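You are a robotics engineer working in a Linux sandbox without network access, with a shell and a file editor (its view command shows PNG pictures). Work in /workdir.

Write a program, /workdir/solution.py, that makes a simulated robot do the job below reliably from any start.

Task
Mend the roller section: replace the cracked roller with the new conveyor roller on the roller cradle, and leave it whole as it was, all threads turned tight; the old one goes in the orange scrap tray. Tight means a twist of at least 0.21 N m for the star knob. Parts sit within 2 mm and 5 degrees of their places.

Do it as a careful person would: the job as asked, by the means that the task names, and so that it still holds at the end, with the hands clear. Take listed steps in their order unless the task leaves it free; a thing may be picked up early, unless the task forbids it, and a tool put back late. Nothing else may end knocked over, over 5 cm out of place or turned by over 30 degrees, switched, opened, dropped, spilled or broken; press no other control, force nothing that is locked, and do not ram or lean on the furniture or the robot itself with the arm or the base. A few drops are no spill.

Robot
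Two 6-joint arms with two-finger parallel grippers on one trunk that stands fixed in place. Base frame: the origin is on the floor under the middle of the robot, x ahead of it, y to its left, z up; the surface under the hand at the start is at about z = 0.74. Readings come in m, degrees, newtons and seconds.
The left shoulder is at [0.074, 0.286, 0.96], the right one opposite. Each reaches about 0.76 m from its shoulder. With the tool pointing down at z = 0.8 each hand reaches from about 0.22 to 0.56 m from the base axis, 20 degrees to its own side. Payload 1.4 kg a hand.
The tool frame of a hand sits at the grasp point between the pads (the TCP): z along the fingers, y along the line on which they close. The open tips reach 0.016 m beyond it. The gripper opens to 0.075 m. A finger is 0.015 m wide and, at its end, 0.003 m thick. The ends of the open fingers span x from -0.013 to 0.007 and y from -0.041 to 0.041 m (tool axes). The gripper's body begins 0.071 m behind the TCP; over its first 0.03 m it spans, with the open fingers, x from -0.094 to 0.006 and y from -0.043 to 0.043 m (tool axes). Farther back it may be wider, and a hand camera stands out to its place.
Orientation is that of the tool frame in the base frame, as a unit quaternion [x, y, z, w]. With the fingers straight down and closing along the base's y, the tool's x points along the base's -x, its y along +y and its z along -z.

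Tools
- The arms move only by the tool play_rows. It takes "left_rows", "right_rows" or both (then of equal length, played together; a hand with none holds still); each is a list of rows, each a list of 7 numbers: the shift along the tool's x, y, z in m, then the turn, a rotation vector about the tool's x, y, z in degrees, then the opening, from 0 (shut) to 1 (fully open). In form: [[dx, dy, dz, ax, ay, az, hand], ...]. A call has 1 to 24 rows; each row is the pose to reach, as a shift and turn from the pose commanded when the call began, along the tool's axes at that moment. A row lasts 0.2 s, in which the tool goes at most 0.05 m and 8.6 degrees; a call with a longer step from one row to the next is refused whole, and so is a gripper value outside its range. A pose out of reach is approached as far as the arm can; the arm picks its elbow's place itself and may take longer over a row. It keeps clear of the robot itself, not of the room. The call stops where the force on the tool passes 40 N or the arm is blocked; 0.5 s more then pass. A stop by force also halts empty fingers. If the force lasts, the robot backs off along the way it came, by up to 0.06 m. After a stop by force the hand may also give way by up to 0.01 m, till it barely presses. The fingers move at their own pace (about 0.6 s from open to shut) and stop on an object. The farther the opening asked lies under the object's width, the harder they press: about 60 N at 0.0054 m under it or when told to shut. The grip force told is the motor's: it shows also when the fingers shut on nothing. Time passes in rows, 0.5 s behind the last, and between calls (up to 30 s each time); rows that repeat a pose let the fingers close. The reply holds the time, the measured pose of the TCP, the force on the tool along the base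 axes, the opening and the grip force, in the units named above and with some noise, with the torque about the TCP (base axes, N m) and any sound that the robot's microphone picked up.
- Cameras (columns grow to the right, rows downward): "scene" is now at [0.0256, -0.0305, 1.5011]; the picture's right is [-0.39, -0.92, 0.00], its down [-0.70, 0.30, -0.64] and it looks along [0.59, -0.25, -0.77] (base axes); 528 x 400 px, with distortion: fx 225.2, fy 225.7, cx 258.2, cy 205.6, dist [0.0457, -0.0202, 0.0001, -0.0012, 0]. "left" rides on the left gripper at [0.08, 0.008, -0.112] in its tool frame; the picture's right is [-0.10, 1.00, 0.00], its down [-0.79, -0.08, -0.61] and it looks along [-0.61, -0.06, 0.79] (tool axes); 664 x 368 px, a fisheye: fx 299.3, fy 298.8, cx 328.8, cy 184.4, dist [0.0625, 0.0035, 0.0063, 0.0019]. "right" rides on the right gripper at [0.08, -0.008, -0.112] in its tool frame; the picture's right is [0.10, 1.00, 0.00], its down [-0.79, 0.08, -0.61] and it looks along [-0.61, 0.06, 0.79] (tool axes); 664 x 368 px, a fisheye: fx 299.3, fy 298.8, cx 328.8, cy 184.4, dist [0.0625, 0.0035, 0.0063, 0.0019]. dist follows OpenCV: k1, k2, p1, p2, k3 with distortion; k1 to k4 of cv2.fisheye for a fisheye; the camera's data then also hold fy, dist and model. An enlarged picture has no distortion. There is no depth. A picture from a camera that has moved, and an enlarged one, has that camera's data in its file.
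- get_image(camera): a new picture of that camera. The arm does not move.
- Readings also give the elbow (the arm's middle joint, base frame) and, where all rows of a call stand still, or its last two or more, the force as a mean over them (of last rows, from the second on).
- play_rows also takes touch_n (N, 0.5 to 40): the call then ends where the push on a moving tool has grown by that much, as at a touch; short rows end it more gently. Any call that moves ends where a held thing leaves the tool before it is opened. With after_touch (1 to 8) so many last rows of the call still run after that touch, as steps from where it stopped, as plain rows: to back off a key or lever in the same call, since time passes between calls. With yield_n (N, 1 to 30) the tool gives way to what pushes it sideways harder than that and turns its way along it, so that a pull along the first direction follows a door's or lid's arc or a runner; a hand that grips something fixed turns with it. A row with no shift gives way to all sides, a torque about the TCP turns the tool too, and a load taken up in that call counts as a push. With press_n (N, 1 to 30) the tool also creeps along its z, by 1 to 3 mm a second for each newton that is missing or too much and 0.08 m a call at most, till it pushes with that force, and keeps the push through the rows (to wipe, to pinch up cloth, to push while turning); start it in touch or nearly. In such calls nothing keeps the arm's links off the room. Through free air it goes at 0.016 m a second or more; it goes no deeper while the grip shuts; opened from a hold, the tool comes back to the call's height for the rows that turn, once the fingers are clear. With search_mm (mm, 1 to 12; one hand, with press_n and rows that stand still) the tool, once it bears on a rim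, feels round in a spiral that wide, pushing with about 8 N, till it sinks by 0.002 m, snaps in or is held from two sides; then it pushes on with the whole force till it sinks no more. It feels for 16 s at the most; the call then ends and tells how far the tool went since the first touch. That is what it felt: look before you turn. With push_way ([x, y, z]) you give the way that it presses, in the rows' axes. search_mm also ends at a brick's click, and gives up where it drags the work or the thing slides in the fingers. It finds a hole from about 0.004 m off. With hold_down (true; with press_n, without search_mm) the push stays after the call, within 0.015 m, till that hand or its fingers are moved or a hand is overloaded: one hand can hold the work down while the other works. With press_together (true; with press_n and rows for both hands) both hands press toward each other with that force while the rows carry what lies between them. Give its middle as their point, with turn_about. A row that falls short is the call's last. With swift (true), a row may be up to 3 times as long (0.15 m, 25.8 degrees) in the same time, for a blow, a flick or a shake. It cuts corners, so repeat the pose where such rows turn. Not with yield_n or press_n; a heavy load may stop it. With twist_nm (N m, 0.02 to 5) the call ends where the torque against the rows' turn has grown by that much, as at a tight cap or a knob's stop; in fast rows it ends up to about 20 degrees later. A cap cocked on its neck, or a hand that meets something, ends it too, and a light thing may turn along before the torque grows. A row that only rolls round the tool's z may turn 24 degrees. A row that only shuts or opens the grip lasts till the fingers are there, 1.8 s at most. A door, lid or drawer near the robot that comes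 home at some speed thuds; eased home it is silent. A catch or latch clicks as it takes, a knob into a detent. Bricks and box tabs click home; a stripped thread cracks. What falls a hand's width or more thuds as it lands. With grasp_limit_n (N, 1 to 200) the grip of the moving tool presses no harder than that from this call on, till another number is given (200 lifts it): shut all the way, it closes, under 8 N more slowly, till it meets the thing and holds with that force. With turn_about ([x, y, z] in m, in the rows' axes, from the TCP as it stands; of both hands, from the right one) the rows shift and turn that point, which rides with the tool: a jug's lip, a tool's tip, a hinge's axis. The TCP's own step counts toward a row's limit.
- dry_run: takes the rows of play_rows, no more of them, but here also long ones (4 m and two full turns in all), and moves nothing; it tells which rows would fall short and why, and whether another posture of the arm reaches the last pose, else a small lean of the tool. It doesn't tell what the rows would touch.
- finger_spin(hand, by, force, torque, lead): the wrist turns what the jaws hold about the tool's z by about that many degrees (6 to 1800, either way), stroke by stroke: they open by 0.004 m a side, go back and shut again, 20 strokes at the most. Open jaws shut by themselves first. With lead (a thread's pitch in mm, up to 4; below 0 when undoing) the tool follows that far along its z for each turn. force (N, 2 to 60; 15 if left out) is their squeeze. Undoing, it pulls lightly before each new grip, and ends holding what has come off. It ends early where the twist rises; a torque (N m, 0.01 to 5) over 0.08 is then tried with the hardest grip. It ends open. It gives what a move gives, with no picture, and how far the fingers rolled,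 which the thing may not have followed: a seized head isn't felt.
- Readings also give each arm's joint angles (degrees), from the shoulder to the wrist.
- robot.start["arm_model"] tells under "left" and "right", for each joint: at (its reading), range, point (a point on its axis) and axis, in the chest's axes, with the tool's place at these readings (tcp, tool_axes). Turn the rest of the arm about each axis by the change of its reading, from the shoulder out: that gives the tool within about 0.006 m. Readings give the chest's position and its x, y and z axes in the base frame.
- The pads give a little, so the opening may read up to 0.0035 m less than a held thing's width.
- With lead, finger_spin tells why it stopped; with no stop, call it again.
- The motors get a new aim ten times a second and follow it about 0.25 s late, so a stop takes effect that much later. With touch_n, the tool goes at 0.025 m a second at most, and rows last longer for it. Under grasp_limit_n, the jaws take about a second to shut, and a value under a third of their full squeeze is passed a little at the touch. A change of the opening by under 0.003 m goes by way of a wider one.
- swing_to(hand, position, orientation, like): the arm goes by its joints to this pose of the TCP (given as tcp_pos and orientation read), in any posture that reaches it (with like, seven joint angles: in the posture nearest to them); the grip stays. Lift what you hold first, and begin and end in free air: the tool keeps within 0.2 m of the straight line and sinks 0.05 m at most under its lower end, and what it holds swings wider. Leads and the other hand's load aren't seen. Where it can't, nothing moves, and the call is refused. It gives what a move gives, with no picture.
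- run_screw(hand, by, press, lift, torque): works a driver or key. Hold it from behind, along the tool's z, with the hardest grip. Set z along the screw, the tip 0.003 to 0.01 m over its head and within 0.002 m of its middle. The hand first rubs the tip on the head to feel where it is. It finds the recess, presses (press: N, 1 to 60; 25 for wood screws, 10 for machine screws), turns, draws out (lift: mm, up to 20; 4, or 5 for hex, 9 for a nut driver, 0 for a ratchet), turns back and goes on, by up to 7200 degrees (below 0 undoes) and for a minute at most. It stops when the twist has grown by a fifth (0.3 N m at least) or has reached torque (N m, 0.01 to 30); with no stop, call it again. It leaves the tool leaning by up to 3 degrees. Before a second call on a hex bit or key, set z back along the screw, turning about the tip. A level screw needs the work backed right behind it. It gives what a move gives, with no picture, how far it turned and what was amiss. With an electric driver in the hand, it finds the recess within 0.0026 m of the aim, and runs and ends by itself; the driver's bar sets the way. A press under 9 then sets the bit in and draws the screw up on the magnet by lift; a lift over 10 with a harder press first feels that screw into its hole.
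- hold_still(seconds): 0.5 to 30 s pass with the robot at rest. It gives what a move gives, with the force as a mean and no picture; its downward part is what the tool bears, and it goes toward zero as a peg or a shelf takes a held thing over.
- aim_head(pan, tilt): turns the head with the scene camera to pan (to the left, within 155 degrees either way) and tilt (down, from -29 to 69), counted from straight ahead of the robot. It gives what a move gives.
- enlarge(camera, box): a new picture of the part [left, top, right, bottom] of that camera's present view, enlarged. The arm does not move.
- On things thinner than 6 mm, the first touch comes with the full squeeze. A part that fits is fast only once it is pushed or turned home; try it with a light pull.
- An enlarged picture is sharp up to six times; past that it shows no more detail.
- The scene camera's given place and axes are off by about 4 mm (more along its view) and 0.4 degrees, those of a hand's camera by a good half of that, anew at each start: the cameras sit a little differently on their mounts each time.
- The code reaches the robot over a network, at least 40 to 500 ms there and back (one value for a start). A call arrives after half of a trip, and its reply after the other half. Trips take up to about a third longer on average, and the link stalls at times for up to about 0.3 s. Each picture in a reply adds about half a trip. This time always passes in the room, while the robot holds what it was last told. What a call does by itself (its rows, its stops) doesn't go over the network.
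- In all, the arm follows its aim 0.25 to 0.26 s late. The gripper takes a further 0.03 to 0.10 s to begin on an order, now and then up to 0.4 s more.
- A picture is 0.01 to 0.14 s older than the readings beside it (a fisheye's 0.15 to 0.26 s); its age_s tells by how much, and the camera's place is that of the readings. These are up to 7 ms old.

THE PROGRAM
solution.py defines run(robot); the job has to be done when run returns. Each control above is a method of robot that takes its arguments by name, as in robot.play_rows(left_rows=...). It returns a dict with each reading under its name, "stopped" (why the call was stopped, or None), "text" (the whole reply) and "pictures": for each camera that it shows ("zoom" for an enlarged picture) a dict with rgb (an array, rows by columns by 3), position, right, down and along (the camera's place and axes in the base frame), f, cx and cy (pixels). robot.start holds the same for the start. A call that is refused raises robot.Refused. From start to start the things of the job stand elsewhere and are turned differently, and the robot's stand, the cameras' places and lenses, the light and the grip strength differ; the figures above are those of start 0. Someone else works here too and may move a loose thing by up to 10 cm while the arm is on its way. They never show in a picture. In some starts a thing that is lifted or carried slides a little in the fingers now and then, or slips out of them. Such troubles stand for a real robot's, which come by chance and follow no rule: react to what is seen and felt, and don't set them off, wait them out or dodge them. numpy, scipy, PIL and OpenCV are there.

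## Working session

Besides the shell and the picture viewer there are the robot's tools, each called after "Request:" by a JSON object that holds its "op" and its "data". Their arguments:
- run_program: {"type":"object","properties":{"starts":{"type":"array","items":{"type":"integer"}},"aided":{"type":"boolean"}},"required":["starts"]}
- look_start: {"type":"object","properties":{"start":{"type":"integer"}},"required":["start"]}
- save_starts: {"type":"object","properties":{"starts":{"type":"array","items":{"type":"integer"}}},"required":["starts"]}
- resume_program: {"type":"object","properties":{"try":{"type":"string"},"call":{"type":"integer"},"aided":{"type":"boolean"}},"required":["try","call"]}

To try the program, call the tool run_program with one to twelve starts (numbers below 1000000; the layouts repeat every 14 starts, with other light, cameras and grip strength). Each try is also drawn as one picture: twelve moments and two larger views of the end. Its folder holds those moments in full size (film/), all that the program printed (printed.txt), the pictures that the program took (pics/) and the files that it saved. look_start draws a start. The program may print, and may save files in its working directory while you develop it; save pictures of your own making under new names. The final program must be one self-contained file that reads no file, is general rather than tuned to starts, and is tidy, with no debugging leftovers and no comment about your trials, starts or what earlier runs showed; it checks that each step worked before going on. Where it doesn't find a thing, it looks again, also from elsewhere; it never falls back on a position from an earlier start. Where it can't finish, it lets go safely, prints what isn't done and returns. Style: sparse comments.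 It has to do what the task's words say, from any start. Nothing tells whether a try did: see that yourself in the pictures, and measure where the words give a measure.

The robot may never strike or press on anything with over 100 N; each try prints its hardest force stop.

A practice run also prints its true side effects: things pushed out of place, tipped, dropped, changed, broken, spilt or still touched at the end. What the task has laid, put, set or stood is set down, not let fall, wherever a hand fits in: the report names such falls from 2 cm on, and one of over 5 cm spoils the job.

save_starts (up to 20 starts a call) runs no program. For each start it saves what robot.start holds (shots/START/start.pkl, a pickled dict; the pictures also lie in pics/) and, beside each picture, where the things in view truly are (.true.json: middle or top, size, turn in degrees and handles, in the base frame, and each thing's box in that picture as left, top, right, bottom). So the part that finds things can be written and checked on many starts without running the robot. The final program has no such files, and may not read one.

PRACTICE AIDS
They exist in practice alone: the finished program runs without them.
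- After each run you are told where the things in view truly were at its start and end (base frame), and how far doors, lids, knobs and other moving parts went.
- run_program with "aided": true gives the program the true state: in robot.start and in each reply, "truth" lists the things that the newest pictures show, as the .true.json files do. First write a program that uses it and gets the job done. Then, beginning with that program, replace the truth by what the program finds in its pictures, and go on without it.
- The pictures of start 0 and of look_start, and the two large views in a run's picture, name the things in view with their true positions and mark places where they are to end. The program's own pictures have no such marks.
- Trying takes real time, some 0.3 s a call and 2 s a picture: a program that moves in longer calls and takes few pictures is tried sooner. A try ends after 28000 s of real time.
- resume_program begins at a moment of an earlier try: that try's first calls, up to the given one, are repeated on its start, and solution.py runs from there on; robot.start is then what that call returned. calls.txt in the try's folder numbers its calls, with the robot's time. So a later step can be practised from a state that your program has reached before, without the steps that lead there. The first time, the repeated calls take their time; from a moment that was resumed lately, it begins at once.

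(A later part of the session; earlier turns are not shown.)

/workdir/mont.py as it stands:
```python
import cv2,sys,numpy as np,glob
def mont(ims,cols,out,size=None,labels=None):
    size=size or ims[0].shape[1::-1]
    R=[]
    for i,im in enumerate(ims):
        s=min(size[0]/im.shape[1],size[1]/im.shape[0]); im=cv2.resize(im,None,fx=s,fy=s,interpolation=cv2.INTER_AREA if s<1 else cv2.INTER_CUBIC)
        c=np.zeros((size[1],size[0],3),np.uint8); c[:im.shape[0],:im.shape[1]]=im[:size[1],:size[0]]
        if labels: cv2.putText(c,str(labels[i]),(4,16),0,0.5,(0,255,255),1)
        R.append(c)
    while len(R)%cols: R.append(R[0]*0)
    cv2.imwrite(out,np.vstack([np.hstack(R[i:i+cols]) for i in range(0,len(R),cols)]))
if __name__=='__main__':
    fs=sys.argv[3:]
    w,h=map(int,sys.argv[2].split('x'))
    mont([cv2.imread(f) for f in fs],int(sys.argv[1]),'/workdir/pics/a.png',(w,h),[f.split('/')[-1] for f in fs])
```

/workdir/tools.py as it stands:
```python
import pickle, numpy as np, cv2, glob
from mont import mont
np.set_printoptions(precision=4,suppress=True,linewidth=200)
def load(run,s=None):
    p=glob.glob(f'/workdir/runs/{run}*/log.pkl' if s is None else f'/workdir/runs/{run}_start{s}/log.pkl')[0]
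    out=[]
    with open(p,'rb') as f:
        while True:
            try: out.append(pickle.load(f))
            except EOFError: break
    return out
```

Request:
{"op": "run_program", "data": {"starts": [1,2,3,4,5,6,7,8,9,10,11,12], "aided": true}}

```text
start 1: the program ran to its end; ended at 323 s after 188 calls; force stops 0; side effects: none; picture: runs/023_start1/film.png
truly, at the start (base frame, m): conveyor roller middle [0.515, -0.023, 0.785], turned -90.0 degrees; conveyor roller middle [0.515, -0.074, 0.785], turned -90.0 degrees; conveyor roller middle [0.515, -0.125, 0.785], turned -90.0 degrees; conveyor roller middle [0.662, -0.376, 0.752], turned -171.0 degrees; conveyor roller middle [0.515, -0.226, 0.785], turned -90.0 degrees; conveyor roller middle [0.515, -0.277, 0.785], turned -90.0 degrees; guide rail middle [0.455, -0.15, 0.8], turned -90.0 degrees; guide rail middle [0.575, -0.15, 0.8], turned -90.0 degrees; star knob middle [0.455, -0.15, 0.82], turned -90.0 degrees; star knob middle [0.575, -0.15, 0.82], turned -90.0 degrees; cracked roller middle [0.515, -0.175, 0.785], turned -90.0 degrees; orange scrap tray top [0.515, 0.16, 0.744], turned -90.0 degrees; bearing box middle [0.24, 0.01, 0.757], turned -95.0 degrees; photo eye box middle [0.28, -0.41, 0.755], turned -98.0 degrees; scrap tray middle [0.515, 0.16, 0.757], turned -90.0 degrees; roller cradle middle [0.515, -0.45, 0.749], turned -90.0 degrees
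truly, at the end (base frame, m): conveyor roller middle [0.515, -0.023, 0.785], turned -90.0 degrees; conveyor roller middle [0.515, -0.074, 0.785], turned -90.0 degrees; conveyor roller middle [0.515, -0.125, 0.785], turned -90.0 degrees; conveyor roller middle [0.662, -0.376, 0.752], turned -171.0 degrees; conveyor roller middle [0.515, -0.226, 0.785], turned -90.0 degrees; conveyor roller middle [0.515, -0.277, 0.785], turned -90.0 degrees; guide rail middle [0.372, -0.149, 0.75], turned -90.0 degrees; guide rail middle [0.575, -0.15, 0.8], turned -90.0 degrees; star knob middle [0.409, -0.151, 0.75], turned 48.0 degrees; star knob middle [0.575, -0.15, 0.82], turned -90.0 degrees; cracked roller middle [0.409, -0.176, 0.789], turned -96.0 degrees; orange scrap tray top [0.515, 0.16, 0.744], turned -90.0 degrees; photo eye box middle [0.28, -0.41, 0.755], turned -98.0 degrees

start 2: the program ran to its end; ended at 298 s after 152 calls; force stops 0; side effects: none; picture: runs/023_start2/film.png
truly, at the start (base frame, m): conveyor roller middle [0.515, 0.027, 0.785], turned -90.0 degrees; conveyor roller middle [0.515, -0.024, 0.785], turned -90.0 degrees; conveyor roller middle [0.515, -0.075, 0.785], turned -90.0 degrees; conveyor roller middle [0.382, -0.305, 0.752], turned 167.0 degrees; conveyor roller middle [0.515, -0.176, 0.785], turned -90.0 degrees; conveyor roller middle [0.515, -0.227, 0.785], turned -90.0 degrees; guide rail middle [0.455, -0.1, 0.8], turned -90.0 degrees; guide rail middle [0.575, -0.1, 0.8], turned -90.0 degrees; star knob middle [0.455, -0.1, 0.82], turned -90.0 degrees; star knob middle [0.575, -0.1, 0.82], turned -90.0 degrees; cracked roller middle [0.515, -0.125, 0.785], turned -90.0 degrees; orange scrap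 tray top [0.515, 0.21, 0.744], turned -90.0 degrees; bearing box middle [0.24, 0.06, 0.757], turned -95.0 degrees; photo eye box middle [0.28, -0.36, 0.755], turned -98.0 degrees; scrap tray middle [0.515, 0.21, 0.757], turned -90.0 degrees; roller cradle middle [0.515, -0.4, 0.749], turned -90.0 degrees
truly, at the end (base frame, m): conveyor roller middle [0.515, 0.027, 0.785], turned -90.0 degrees; conveyor roller middle [0.515, -0.024, 0.785], turned -90.0 degrees; conveyor roller middle [0.515, -0.075, 0.785], turned -90.0 degrees; conveyor roller middle [0.386, -0.306, 0.753], turned 167.0 degrees; conveyor roller middle [0.515, -0.176, 0.785], turned -90.0 degrees; conveyor roller middle [0.515, -0.227, 0.785], turned -90.0 degrees; guide rail middle [0.362, -0.098, 0.75], turned -92.0 degrees; guide rail middle [0.575, -0.1, 0.8], turned -90.0 degrees; star knob middle [0.322, -0.101, 0.75], turned 42.0 degrees; star knob middle [0.575, -0.1, 0.82], turned -90.0 degrees; cracked roller middle [0.505, -0.146, 0.78], turned -113.0 degrees; orange scrap tray top [0.515, 0.21, 0.744], turned -90.0 degrees; photo eye box middle [0.28, -0.36, 0.755], turned -98.0 degrees

start 3: the program ran to its end; ended at 241 s after 151 calls; force stops 0; side effects: section rail0 is still touched; picture: runs/023_start3/film.png
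truly, at the start (base frame, m): conveyor roller middle [0.515, -0.073, 0.785], turned -90.0 degrees; conveyor roller middle [0.515, -0.124, 0.785], turned -90.0 degrees; conveyor roller middle [0.515, -0.175, 0.785], turned -90.0 degrees; conveyor roller middle [0.522, -0.602, 0.752], turned -45.0 degrees; conveyor roller middle [0.515, -0.276, 0.785], turned -90.0 degrees; conveyor roller middle [0.515, -0.327, 0.785], turned -90.0 degrees; guide rail middle [0.455, -0.2, 0.8], turned -90.0 degrees; guide rail middle [0.575, -0.2, 0.8], turned -90.0 degrees; star knob middle [0.455, -0.2, 0.82], turned -90.0 degrees; star knob middle [0.575, -0.2, 0.82], turned -90.0 degrees; cracked roller middle [0.515, -0.225, 0.785], turned -90.0 degrees; orange scrap tray top [0.515, 0.11, 0.744], turned -90.0 degrees; bearing box middle [0.24, -0.04, 0.757], turned -95.0 degrees; photo eye box middle [0.28, -0.46, 0.755], turned -98.0 degrees; scrap tray middle [0.515, 0.11, 0.757], turned -90.0 degrees; roller cradle middle [0.515, -0.5, 0.749], turned -90.0 degrees
truly, at the end (base frame, m): conveyor roller middle [0.515, -0.073, 0.785], turned -90.0 degrees; conveyor roller middle [0.515, -0.124, 0.785], turned -90.0 degrees; conveyor roller middle [0.515, -0.175, 0.785], turned -90.0 degrees; conveyor roller middle [0.522, -0.602, 0.752], turned -45.0 degrees; conveyor roller middle [0.515, -0.276, 0.785], turned -90.0 degrees; conveyor roller middle [0.515, -0.327, 0.785], turned -90.0 degrees; guide rail middle [0.366, -0.203, 0.771], turned -90.0 degrees; guide rail middle [0.575, -0.2, 0.8], turned -90.0 degrees; star knob middle [0.385, -0.203, 0.75], turned 51.0 degrees; star knob middle [0.575, -0.2, 0.82], turned -90.0 degrees; cracked roller middle [0.515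, -0.225, 0.785], turned -90.0 degrees; orange scrap tray top [0.515, 0.11, 0.744], turned -90.0 degrees; bearing box middle [0.24, -0.04, 0.757], turned -95.0 degrees; photo eye box middle [0.28, -0.46, 0.755], turned -98.0 degrees; roller cradle middle [0.515, -0.5, 0.749], turned -90.0 degrees; scrap tray middle [0.515, 0.11, 0.757], turned -90.0 degrees

start 4: the program crashed; ended at 221 s after 132 calls; force stops 0; side effects: none; picture: runs/023_start4/film.png
truly, at the start (base frame, m): conveyor roller middle [0.515, -0.073, 0.785], turned -90.0 degrees; conveyor roller middle [0.515, -0.124, 0.785], turned -90.0 degrees; conveyor roller middle [0.515, -0.175, 0.785], turned -90.0 degrees; conveyor roller middle [0.64, -0.361, 0.752], turned -179.0 degrees; conveyor roller middle [0.515, -0.276, 0.785], turned -90.0 degrees; conveyor roller middle [0.515, -0.327, 0.785], turned -90.0 degrees; guide rail middle [0.455, -0.2, 0.8], turned -90.0 degrees; guide rail middle [0.575, -0.2, 0.8], turned -90.0 degrees; star knob middle [0.455, -0.2, 0.82], turned -90.0 degrees; star knob middle [0.575, -0.2, 0.82], turned -90.0 degrees; cracked roller middle [0.515, -0.225, 0.785], turned -90.0 degrees; orange scrap tray top [0.515, 0.11, 0.744], turned -90.0 degrees; bearing box middle [0.24, -0.04, 0.757], turned -95.0 degrees; photo eye box middle [0.28, -0.46, 0.755], turned -98.0 degrees; scrap tray middle [0.515, 0.11, 0.757], turned -90.0 degrees; roller cradle middle [0.515, -0.5, 0.749], turned -90.0 degrees
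truly, at the end (base frame, m): 
Traceback (most recent call last):
  File "solution.py", line 1606, in run
    t = min(ts, key=lambda t: t["centre"][0]); c = np.array(t["centre"]) - job.bench.section[:3, 3]
ValueError: min() iterable argument is empty

start 5: the program ran to its end; ended at 289 s after 178 calls; force stops 0; side effects: none; picture: runs/023_start5/film.png
truly, at the start (base frame, m): conveyor roller middle [0.515, 0.027, 0.785], turned -90.0 degrees; conveyor roller middle [0.515, -0.024, 0.785], turned -90.0 degrees; conveyor roller middle [0.515, -0.075, 0.785], turned -90.0 degrees; conveyor roller middle [0.328, -0.141, 0.752], turned 19.0 degrees; conveyor roller middle [0.515, -0.176, 0.785], turned -90.0 degrees; conveyor roller middle [0.515, -0.227, 0.785], turned -90.0 degrees; guide rail middle [0.455, -0.1, 0.8], turned -90.0 degrees; guide rail middle [0.575, -0.1, 0.8], turned -90.0 degrees; star knob middle [0.455, -0.1, 0.82], turned -90.0 degrees; star knob middle [0.575, -0.1, 0.82], turned -90.0 degrees; cracked roller middle [0.515, -0.125, 0.785], turned -90.0 degrees; orange scrap tray top [0.515, 0.21, 0.744], turned -90.0 degrees; bearing box middle [0.24, 0.06, 0.757], turned -95.0 degrees; photo eye box middle [0.28, -0.36, 0.755], turned -98.0 degrees; scrap tray middle [0.515, 0.21, 0.757], turned -90.0 degrees; roller cradle middle [0.515, -0.4, 0.749], turned -90.0 degrees
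truly, at the end (base frame, m): conveyor roller middle [0.515, 0.027, 0.785], turned -90.0 degrees; conveyor roller middle [0.515, -0.024, 0.785], turned -90.0 degrees; conveyor roller middle [0.515, -0.075, 0.785], turned -90.0 degrees; conveyor roller middle [0.328, -0.141, 0.752], turned 19.0 degrees; conveyor roller middle [0.515, -0.176, 0.785], turned -90.0 degrees; conveyor roller middle [0.515, -0.227, 0.785], turned -90.0 degrees; guide rail middle [0.36, -0.019, 0.75], turned -75.0 degrees; guide rail middle [0.575, -0.1, 0.8], turned -90.0 degrees; star knob middle [0.289, -0.057, 0.756], turned -24.0 degrees; star knob middle [0.575, -0.1, 0.82], turned -90.0 degrees; cracked roller middle [0.514, -0.132, 0.773], turned -72.0 degrees; orange scrap tray top [0.515, 0.21, 0.744], turned -90.0 degrees; photo eye box middle [0.28, -0.36, 0.755], turned -98.0 degrees

start 6: the program ran to its end; ended at 326 s after 183 calls; force stops 0; side effects: none; picture: runs/023_start6/film.png
truly, at the start (base frame, m): conveyor roller middle [0.515, -0.023, 0.785], turned -90.0 degrees; conveyor roller middle [0.515, -0.074, 0.785], turned -90.0 degrees; conveyor roller middle [0.515, -0.125, 0.785], turned -90.0 degrees; conveyor roller middle [0.611, -0.451, 0.752], turned 170.0 degrees; conveyor roller middle [0.515, -0.226, 0.785], turned -90.0 degrees; conveyor roller middle [0.515, -0.277, 0.785], turned -90.0 degrees; guide rail middle [0.455, -0.15, 0.8], turned -90.0 degrees; guide rail middle [0.575, -0.15, 0.8], turned -90.0 degrees; star knob middle [0.455, -0.15, 0.82], turned -90.0 degrees; star knob middle [0.575, -0.15, 0.82], turned -90.0 degrees; cracked roller middle [0.515, -0.175, 0.785], turned -90.0 degrees; orange scrap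 tray top [0.515, 0.16, 0.744], turned -90.0 degrees; bearing box middle [0.24, 0.01, 0.757], turned -95.0 degrees; photo eye box middle [0.28, -0.41, 0.755], turned -98.0 degrees; scrap tray middle [0.515, 0.16, 0.757], turned -90.0 degrees; roller cradle middle [0.515, -0.45, 0.749], turned -90.0 degrees
truly, at the end (base frame, m): conveyor roller middle [0.515, -0.023, 0.785], turned -90.0 degrees; conveyor roller middle [0.515, -0.074, 0.785], turned -90.0 degrees; conveyor roller middle [0.515, -0.125, 0.785], turned -90.0 degrees; conveyor roller middle [0.611, -0.451, 0.752], turned 170.0 degrees; conveyor roller middle [0.515, -0.226, 0.785], turned -90.0 degrees; conveyor roller middle [0.515, -0.277, 0.785], turned -90.0 degrees; guide rail middle [0.37, -0.149, 0.75], turned -90.0 degrees; guide rail middle [0.575, -0.15, 0.8], turned -90.0 degrees; star knob middle [0.315, -0.166, 0.75], turned 161.0 degrees; star knob middle [0.575, -0.15, 0.82], turned -90.0 degrees; cracked roller middle [0.498, -0.184, 0.781], turned -150.0 degrees; orange scrap tray top [0.515, 0.16, 0.744], turned -90.0 degrees; photo eye box middle [0.28, -0.41, 0.755], turned -98.0 degrees

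start 7: the program ran to its end; ended at 281 s after 158 calls; force stops 0; side effects: section rail0 is still touched; picture: runs/023_start7/film.png
truly, at the start (base frame, m): conveyor roller middle [0.515, 0.027, 0.785], turned -90.0 degrees; conveyor roller middle [0.515, -0.024, 0.785], turned -90.0 degrees; conveyor roller middle [0.515, -0.075, 0.785], turned -90.0 degrees; conveyor roller middle [0.671, -0.376, 0.752], turned 66.0 degrees; conveyor roller middle [0.515, -0.176, 0.785], turned -90.0 degrees; conveyor roller middle [0.515, -0.227, 0.785], turned -90.0 degrees; guide rail middle [0.455, -0.1, 0.8], turned -90.0 degrees; guide rail middle [0.575, -0.1, 0.8], turned -90.0 degrees; star knob middle [0.455, -0.1, 0.82], turned -90.0 degrees; star knob middle [0.575, -0.1, 0.82], turned -90.0 degrees; cracked roller middle [0.515, -0.125, 0.785], turned -90.0 degrees; orange scrap tray top [0.515, 0.21, 0.744], turned -90.0 degrees; bearing box middle [0.24, 0.06, 0.757], turned -95.0 degrees; photo eye box middle [0.28, -0.36, 0.755], turned -98.0 degrees; scrap tray middle [0.515, 0.21, 0.757], turned -90.0 degrees; roller cradle middle [0.515, -0.4, 0.749], turned -90.0 degrees
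truly, at the end (base frame, m): conveyor roller middle [0.515, 0.027, 0.785], turned -90.0 degrees; conveyor roller middle [0.515, -0.024, 0.785], turned -90.0 degrees; conveyor roller middle [0.515, -0.075, 0.785], turned -90.0 degrees; conveyor roller middle [0.671, -0.376, 0.752], turned 66.0 degrees; conveyor roller middle [0.515, -0.176, 0.785], turned -90.0 degrees; conveyor roller middle [0.515, -0.227, 0.785], turned -90.0 degrees; guide rail middle [0.365, -0.101, 0.769], turned -90.0 degrees; guide rail middle [0.575, -0.1, 0.8], turned -90.0 degrees; star knob middle [0.386, -0.101, 0.751], turned 53.0 degrees; star knob middle [0.575, -0.1, 0.82], turned -90.0 degrees; cracked roller middle [0.515, -0.125, 0.785], turned -90.0 degrees; orange scrap tray top [0.515, 0.21, 0.744], turned -90.0 degrees; bearing box middle [0.24, 0.06, 0.757], turned -95.0 degrees; photo eye box middle [0.28, -0.36, 0.755], turned -98.0 degrees; roller cradle middle [0.515, -0.4, 0.749], turned -90.0 degrees; scrap tray middle [0.515, 0.21, 0.757], turned -90.0 degrees

start 8: the program ran to its end; ended at 319 s after 179 calls; force stops 0; side effects: none; picture: runs/023_start8/film.png
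truly, at the start (base frame, m): conveyor roller middle [0.515, -0.023, 0.785], turned -90.0 degrees; conveyor roller middle [0.515, -0.074, 0.785], turned -90.0 degrees; conveyor roller middle [0.515, -0.125, 0.785], turned -90.0 degrees; conveyor roller middle [0.35, -0.205, 0.752], turned -157.0 degrees; conveyor roller middle [0.515, -0.226, 0.785], turned -90.0 degrees; conveyor roller middle [0.515, -0.277, 0.785], turned -90.0 degrees; guide rail middle [0.455, -0.15, 0.8], turned -90.0 degrees; guide rail middle [0.575, -0.15, 0.8], turned -90.0 degrees; star knob middle [0.455, -0.15, 0.82], turned -90.0 degrees; star knob middle [0.575, -0.15, 0.82], turned -90.0 degrees; cracked roller middle [0.515, -0.175, 0.785], turned -90.0 degrees; orange scrap tray top [0.515, 0.16, 0.744], turned -90.0 degrees; bearing box middle [0.24, 0.01, 0.757], turned -95.0 degrees; photo eye box middle [0.28, -0.41, 0.755], turned -98.0 degrees; scrap tray middle [0.515, 0.16, 0.757], turned -90.0 degrees; roller cradle middle [0.515, -0.45, 0.749], turned -90.0 degrees
truly, at the end (base frame, m): conveyor roller middle [0.515, -0.023, 0.785], turned -90.0 degrees; conveyor roller middle [0.515, -0.074, 0.785], turned -90.0 degrees; conveyor roller middle [0.515, -0.125, 0.785], turned -90.0 degrees; conveyor roller middle [0.35, -0.205, 0.752], turned -157.0 degrees; conveyor roller middle [0.515, -0.226, 0.785], turned -90.0 degrees; conveyor roller middle [0.515, -0.277, 0.785], turned -90.0 degrees; guide rail middle [0.291, -0.115, 0.75], turned -105.0 degrees; guide rail middle [0.575, -0.15, 0.8], turned -90.0 degrees; star knob middle [0.385, -0.154, 0.75], turned 48.0 degrees; star knob middle [0.575, -0.15, 0.82], turned -90.0 degrees; cracked roller middle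 [0.513, -0.162, 0.775], turned -40.0 degrees; orange scrap tray top [0.515, 0.16, 0.744], turned -90.0 degrees; photo eye box middle [0.28, -0.41, 0.755], turned -98.0 degrees

start 9: the program ran to its end; ended at 287 s after 179 calls; force stops 0; side effects: none; picture: runs/023_start9/film.png
truly, at the start (base frame, m): conveyor roller middle [0.515, 0.027, 0.785], turned -90.0 degrees; conveyor roller middle [0.515, -0.024, 0.785], turned -90.0 degrees; conveyor roller middle [0.515, -0.075, 0.785], turned -90.0 degrees; conveyor roller middle [0.4, -0.311, 0.752], turned 59.0 degrees; conveyor roller middle [0.515, -0.176, 0.785], turned -90.0 degrees; conveyor roller middle [0.515, -0.227, 0.785], turned -90.0 degrees; guide rail middle [0.455, -0.1, 0.8], turned -90.0 degrees; guide rail middle [0.575, -0.1, 0.8], turned -90.0 degrees; star knob middle [0.455, -0.1, 0.82], turned -90.0 degrees; star knob middle [0.575, -0.1, 0.82], turned -90.0 degrees; cracked roller middle [0.515, -0.125, 0.785], turned -90.0 degrees; orange scrap tray top [0.515, 0.21, 0.744], turned -90.0 degrees; bearing box middle [0.24, 0.06, 0.757], turned -95.0 degrees; photo eye box middle [0.28, -0.36, 0.755], turned -98.0 degrees; scrap tray middle [0.515, 0.21, 0.757], turned -90.0 degrees; roller cradle middle [0.515, -0.4, 0.749], turned -90.0 degrees
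truly, at the end (base frame, m): conveyor roller middle [0.515, 0.027, 0.785], turned -90.0 degrees; conveyor roller middle [0.515, -0.024, 0.785], turned -90.0 degrees; conveyor roller middle [0.515, -0.075, 0.785], turned -90.0 degrees; conveyor roller middle [0.4, -0.311, 0.752], turned 59.0 degrees; conveyor roller middle [0.515, -0.176, 0.785], turned -90.0 degrees; conveyor roller middle [0.515, -0.227, 0.785], turned -90.0 degrees; guide rail middle [0.371, -0.076, 0.75], turned -90.0 degrees; guide rail middle [0.575, -0.1, 0.8], turned -90.0 degrees; star knob middle [0.408, -0.098, 0.75], turned 48.0 degrees; star knob middle [0.575, -0.1, 0.82], turned -90.0 degrees; cracked roller middle [0.416, -0.119, 0.79], turned -96.0 degrees; orange scrap tray top [0.515, 0.21, 0.744], turned -90.0 degrees; photo eye box middle [0.28, -0.36, 0.755], turned -98.0 degrees

start 10: the program ran to its end; ended at 285 s after 179 calls; force stops 0; side effects: none; picture: runs/023_start10/film.png
truly, at the start (base frame, m): conveyor roller middle [0.515, -0.023, 0.785], turned -90.0 degrees; conveyor roller middle [0.515, -0.074, 0.785], turned -90.0 degrees; conveyor roller middle [0.515, -0.125, 0.785], turned -90.0 degrees; conveyor roller middle [0.503, -0.568, 0.752], turned -56.0 degrees; conveyor roller middle [0.515, -0.226, 0.785], turned -90.0 degrees; conveyor roller middle [0.515, -0.277, 0.785], turned -90.0 degrees; guide rail middle [0.455, -0.15, 0.8], turned -90.0 degrees; guide rail middle [0.575, -0.15, 0.8], turned -90.0 degrees; star knob middle [0.455, -0.15, 0.82], turned -90.0 degrees; star knob middle [0.575, -0.15, 0.82], turned -90.0 degrees; cracked roller middle [0.515, -0.175, 0.785], turned -90.0 degrees; orange scrap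 tray top [0.515, 0.16, 0.744], turned -90.0 degrees; bearing box middle [0.24, 0.01, 0.757], turned -95.0 degrees; photo eye box middle [0.28, -0.41, 0.755], turned -98.0 degrees; scrap tray middle [0.515, 0.16, 0.757], turned -90.0 degrees; roller cradle middle [0.531, -0.48, 0.749], turned -54.0 degrees
truly, at the end (base frame, m): conveyor roller middle [0.515, -0.023, 0.785], turned -90.0 degrees; conveyor roller middle [0.515, -0.074, 0.785], turned -90.0 degrees; conveyor roller middle [0.515, -0.125, 0.785], turned -90.0 degrees; conveyor roller middle [0.503, -0.568, 0.752], turned -56.0 degrees; conveyor roller middle [0.515, -0.226, 0.785], turned -90.0 degrees; conveyor roller middle [0.515, -0.277, 0.785], turned -90.0 degrees; guide rail middle [0.364, -0.148, 0.75], turned -89.0 degrees; guide rail middle [0.575, -0.15, 0.8], turned -90.0 degrees; star knob middle [0.337, -0.154, 0.75], turned 132.0 degrees; star knob middle [0.575, -0.15, 0.82], turned -90.0 degrees; cracked roller middle [0.498, -0.168, 0.78], turned -52.0 degrees; orange scrap tray top [0.515, 0.16, 0.744], turned -90.0 degrees; photo eye box middle [0.28, -0.41, 0.755], turned -98.0 degrees

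start 11: the program ran to its end; ended at 225 s after 135 calls; force stops 0; side effects: section rail0 is still touched; picture: runs/023_start11/film.png
truly, at the start (base frame, m): conveyor roller middle [0.515, -0.023, 0.785], turned -90.0 degrees; conveyor roller middle [0.515, -0.074, 0.785], turned -90.0 degrees; conveyor roller middle [0.515, -0.125, 0.785], turned -90.0 degrees; conveyor roller middle [0.53, -0.529, 0.752], turned -148.0 degrees; conveyor roller middle [0.515, -0.226, 0.785], turned -90.0 degrees; conveyor roller middle [0.515, -0.277, 0.785], turned -90.0 degrees; guide rail middle [0.455, -0.15, 0.8], turned -90.0 degrees; guide rail middle [0.575, -0.15, 0.8], turned -90.0 degrees; star knob middle [0.455, -0.15, 0.82], turned -90.0 degrees; star knob middle [0.575, -0.15, 0.82], turned -90.0 degrees; cracked roller middle [0.515, -0.175, 0.785], turned -90.0 degrees; orange scrap tray top [0.515, 0.16, 0.744], turned -90.0 degrees; bearing box middle [0.24, 0.01, 0.757], turned -95.0 degrees; photo eye box middle [0.28, -0.41, 0.755], turned -98.0 degrees; scrap tray middle [0.515, 0.16, 0.757], turned -90.0 degrees; roller cradle middle [0.515, -0.448, 0.749], turned -90.0 degrees
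truly, at the end (base frame, m): conveyor roller middle [0.515, -0.023, 0.785], turned -90.0 degrees; conveyor roller middle [0.515, -0.074, 0.785], turned -90.0 degrees; conveyor roller middle [0.515, -0.125, 0.785], turned -90.0 degrees; conveyor roller middle [0.53, -0.529, 0.752], turned -148.0 degrees; conveyor roller middle [0.515, -0.226, 0.785], turned -90.0 degrees; conveyor roller middle [0.515, -0.277, 0.785], turned -90.0 degrees; guide rail middle [0.454, -0.15, 0.808], turned -96.0 degrees; guide rail middle [0.575, -0.15, 0.8], turned -90.0 degrees; star knob middle [0.385, -0.152, 0.75], turned 50.0 degrees; star knob middle [0.575, -0.15, 0.82], turned -90.0 degrees; cracked roller middle [0.515, -0.175, 0.785], turned -90.0 degrees; orange scrap tray top [0.515, 0.16, 0.744], turned -90.0 degrees; bearing box middle [0.24, 0.01, 0.757], turned -95.0 degrees; roller cradle middle [0.515, -0.448, 0.749], turned -90.0 degrees; photo eye box middle [0.28, -0.41, 0.755], turned -98.0 degrees; scrap tray middle [0.515, 0.16, 0.757], turned -90.0 degrees

start 12: the program ran to its end; ended at 346 s after 187 calls; force stops 0; side effects: none; picture: runs/023_start12/film.png
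truly, at the start (base frame, m): conveyor roller middle [0.515, -0.073, 0.785], turned -90.0 degrees; conveyor roller middle [0.515, -0.124, 0.785], turned -90.0 degrees; conveyor roller middle [0.515, -0.175, 0.785], turned -90.0 degrees; conveyor roller middle [0.39, -0.559, 0.752], turned 135.0 degrees; conveyor roller middle [0.515, -0.276, 0.785], turned -90.0 degrees; conveyor roller middle [0.515, -0.327, 0.785], turned -90.0 degrees; guide rail middle [0.455, -0.2, 0.8], turned -90.0 degrees; guide rail middle [0.575, -0.2, 0.8], turned -90.0 degrees; star knob middle [0.455, -0.2, 0.82], turned -90.0 degrees; star knob middle [0.575, -0.2, 0.82], turned -90.0 degrees; cracked roller middle [0.515, -0.225, 0.785], turned -90.0 degrees; orange scrap tray top [0.515, 0.11, 0.744], turned -90.0 degrees; bearing box middle [0.24, -0.04, 0.757], turned -95.0 degrees; photo eye box middle [0.28, -0.46, 0.755], turned -98.0 degrees; scrap tray middle [0.515, 0.11, 0.757], turned -90.0 degrees; roller cradle middle [0.515, -0.5, 0.749], turned -90.0 degrees
truly, at the end (base frame, m): conveyor roller middle [0.515, -0.073, 0.785], turned -90.0 degrees; conveyor roller middle [0.515, -0.124, 0.785], turned -90.0 degrees; conveyor roller middle [0.515, -0.175, 0.785], turned -90.0 degrees; conveyor roller middle [0.39, -0.559, 0.752], turned 135.0 degrees; conveyor roller middle [0.515, -0.277, 0.785], turned -90.0 degrees; conveyor roller middle [0.515, -0.327, 0.785], turned -90.0 degrees; guide rail middle [0.369, -0.2, 0.75], turned -90.0 degrees; guide rail middle [0.575, -0.2, 0.8], turned -90.0 degrees; star knob middle [0.302, -0.207, 0.75], turned 130.0 degrees; star knob middle [0.575, -0.2, 0.82], turned -90.0 degrees; cracked roller middle [0.513, -0.215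, 0.756], turned -51.0 degrees; orange scrap tray top [0.515, 0.11, 0.744], turned -90.0 degrees; photo eye box middle [0.28, -0.46, 0.755], turned -98.0 degrees
```

```bash
cd /workdir; for s in 1 2 3 4 5 6 7 8 9 10 11 12; do echo "$s: $(grep -E 'DROP|LANDED|TROUBLE' runs/023_start$s/log.txt | grep -v slipped | sed -E 's/^\[([0-9]+) [0-9]+\] +//; s/ +/ /g; s/\[ /[/; s/(star|guide|cracked) //; s/\.[0-9]//g; s/ y-?[0-9]+ p.*//; s/LANDED [a-z]+/->/; s/DROP //; s/TROUBLE/!/' | cut -c1-44 | tr '\n' ' ')"; done; python3 - <<'E'
from tools import *
ims=[];lab=[]
for s in (1,2,5,6,8,9,10,12,11):
    L=load('023',s); z=[o['pictures'].get('zoom') for k,kw,o in L if k=='enlarge' and kw['camera']=='scene']
    ims.append(z[-1]['rgb'][:,:,::-1].copy()); lab.append(str(s))
mont(ims,3,'/workdir/pics/a.png',(440,333),lab)
E
```

```text
1: knob [-107 -1 55] -> [-108 3 -39] yaw 480 tilt 0 rail [-60 0 43] -> [-61 4 10] yaw -900 tilt 0 roller [-93 -29 33] -> [-107 -21 -0] yaw -960 tilt 31 
2: knob [-83 0 55] -> [-196 -1 -39] yaw 420 tilt 0 rail [-80 0 57] -> [-156 1 -39] yaw -920 tilt 0 roller [-20 -26 22] -> [-13 -46 -9] yaw -1130 tilt 56 
3: knob [-129 -0 54] -> [-131 -8 -35] yaw 510 tilt 0 rail [-60 -0 32] -> [-60 -5 14] yaw -900 tilt 0 ! something is in the way of the rail 
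4: knob [-84 -1 55] -> [-99 -11 -38] yaw -1630 tilt 180 rail [-102 1 57] 
5: knob [-83 1 54] -> [-231 41 -27] yaw -240 tilt 90 rail [-60 -0 38] -> [-65 -1 16] yaw -900 tilt 0 roller [-20 -28 20] -> [-6 -33 -10] yaw -720 tilt 32 
6: knob [-81 -1 52] -> [-199 -19 -38] yaw 1610 tilt 180 rail [-59 0 55] -> [-59 -3 11] yaw -900 tilt 0 roller [-21 -27 22] -> [-16 -37 -7] yaw -1500 tilt 65 
7: knob [-128 -0 53] -> [-129 -1 -41] yaw 520 tilt 0 rail [-60 -0 33] -> [-62 -1 8] yaw -900 tilt 0 ! something is in the way of the rail 
8: knob [-130 -1 53] -> [-131 -4 -35] yaw 480 tilt 0 rail [-60 -0 40] -> [-61 -0 14] yaw -900 tilt 0 roller [-20 -26 33] -> [-3 -12 -10] yaw -400 tilt 82 
9: knob [-107 0 53] -> [-109 10 -45] yaw 480 tilt 0 rail [-60 -0 31] -> [-62 8 4] yaw -900 tilt 0 roller [-94 -26 35] -> [-101 -10 -5] yaw -960 tilt 33 
10: knob [-83 -0 54] -> [-175 -8 -37] yaw 1320 tilt 180 rail [-61 -0 45] -> [-60 -4 12] yaw -900 tilt 0 roller [-43 -27 35] -> [-17 -22 -7] yaw -520 tilt 49 
11: knob [-130 0 53] -> [-133 7 -41] yaw 500 tilt 0 rail [-61 -0 31] -> [-63 9 13] yaw -980 tilt 5 ! the rail does not come off 
12: knob [-81 -2 55] -> [-204 -8 -46] yaw 1300 tilt 180 rail [-59 0 46] -> [-51 -1 4] yaw -900 tilt 0 roller [-45 -26 34] -> [6 -16 -40] yaw -510 tilt 68 
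```

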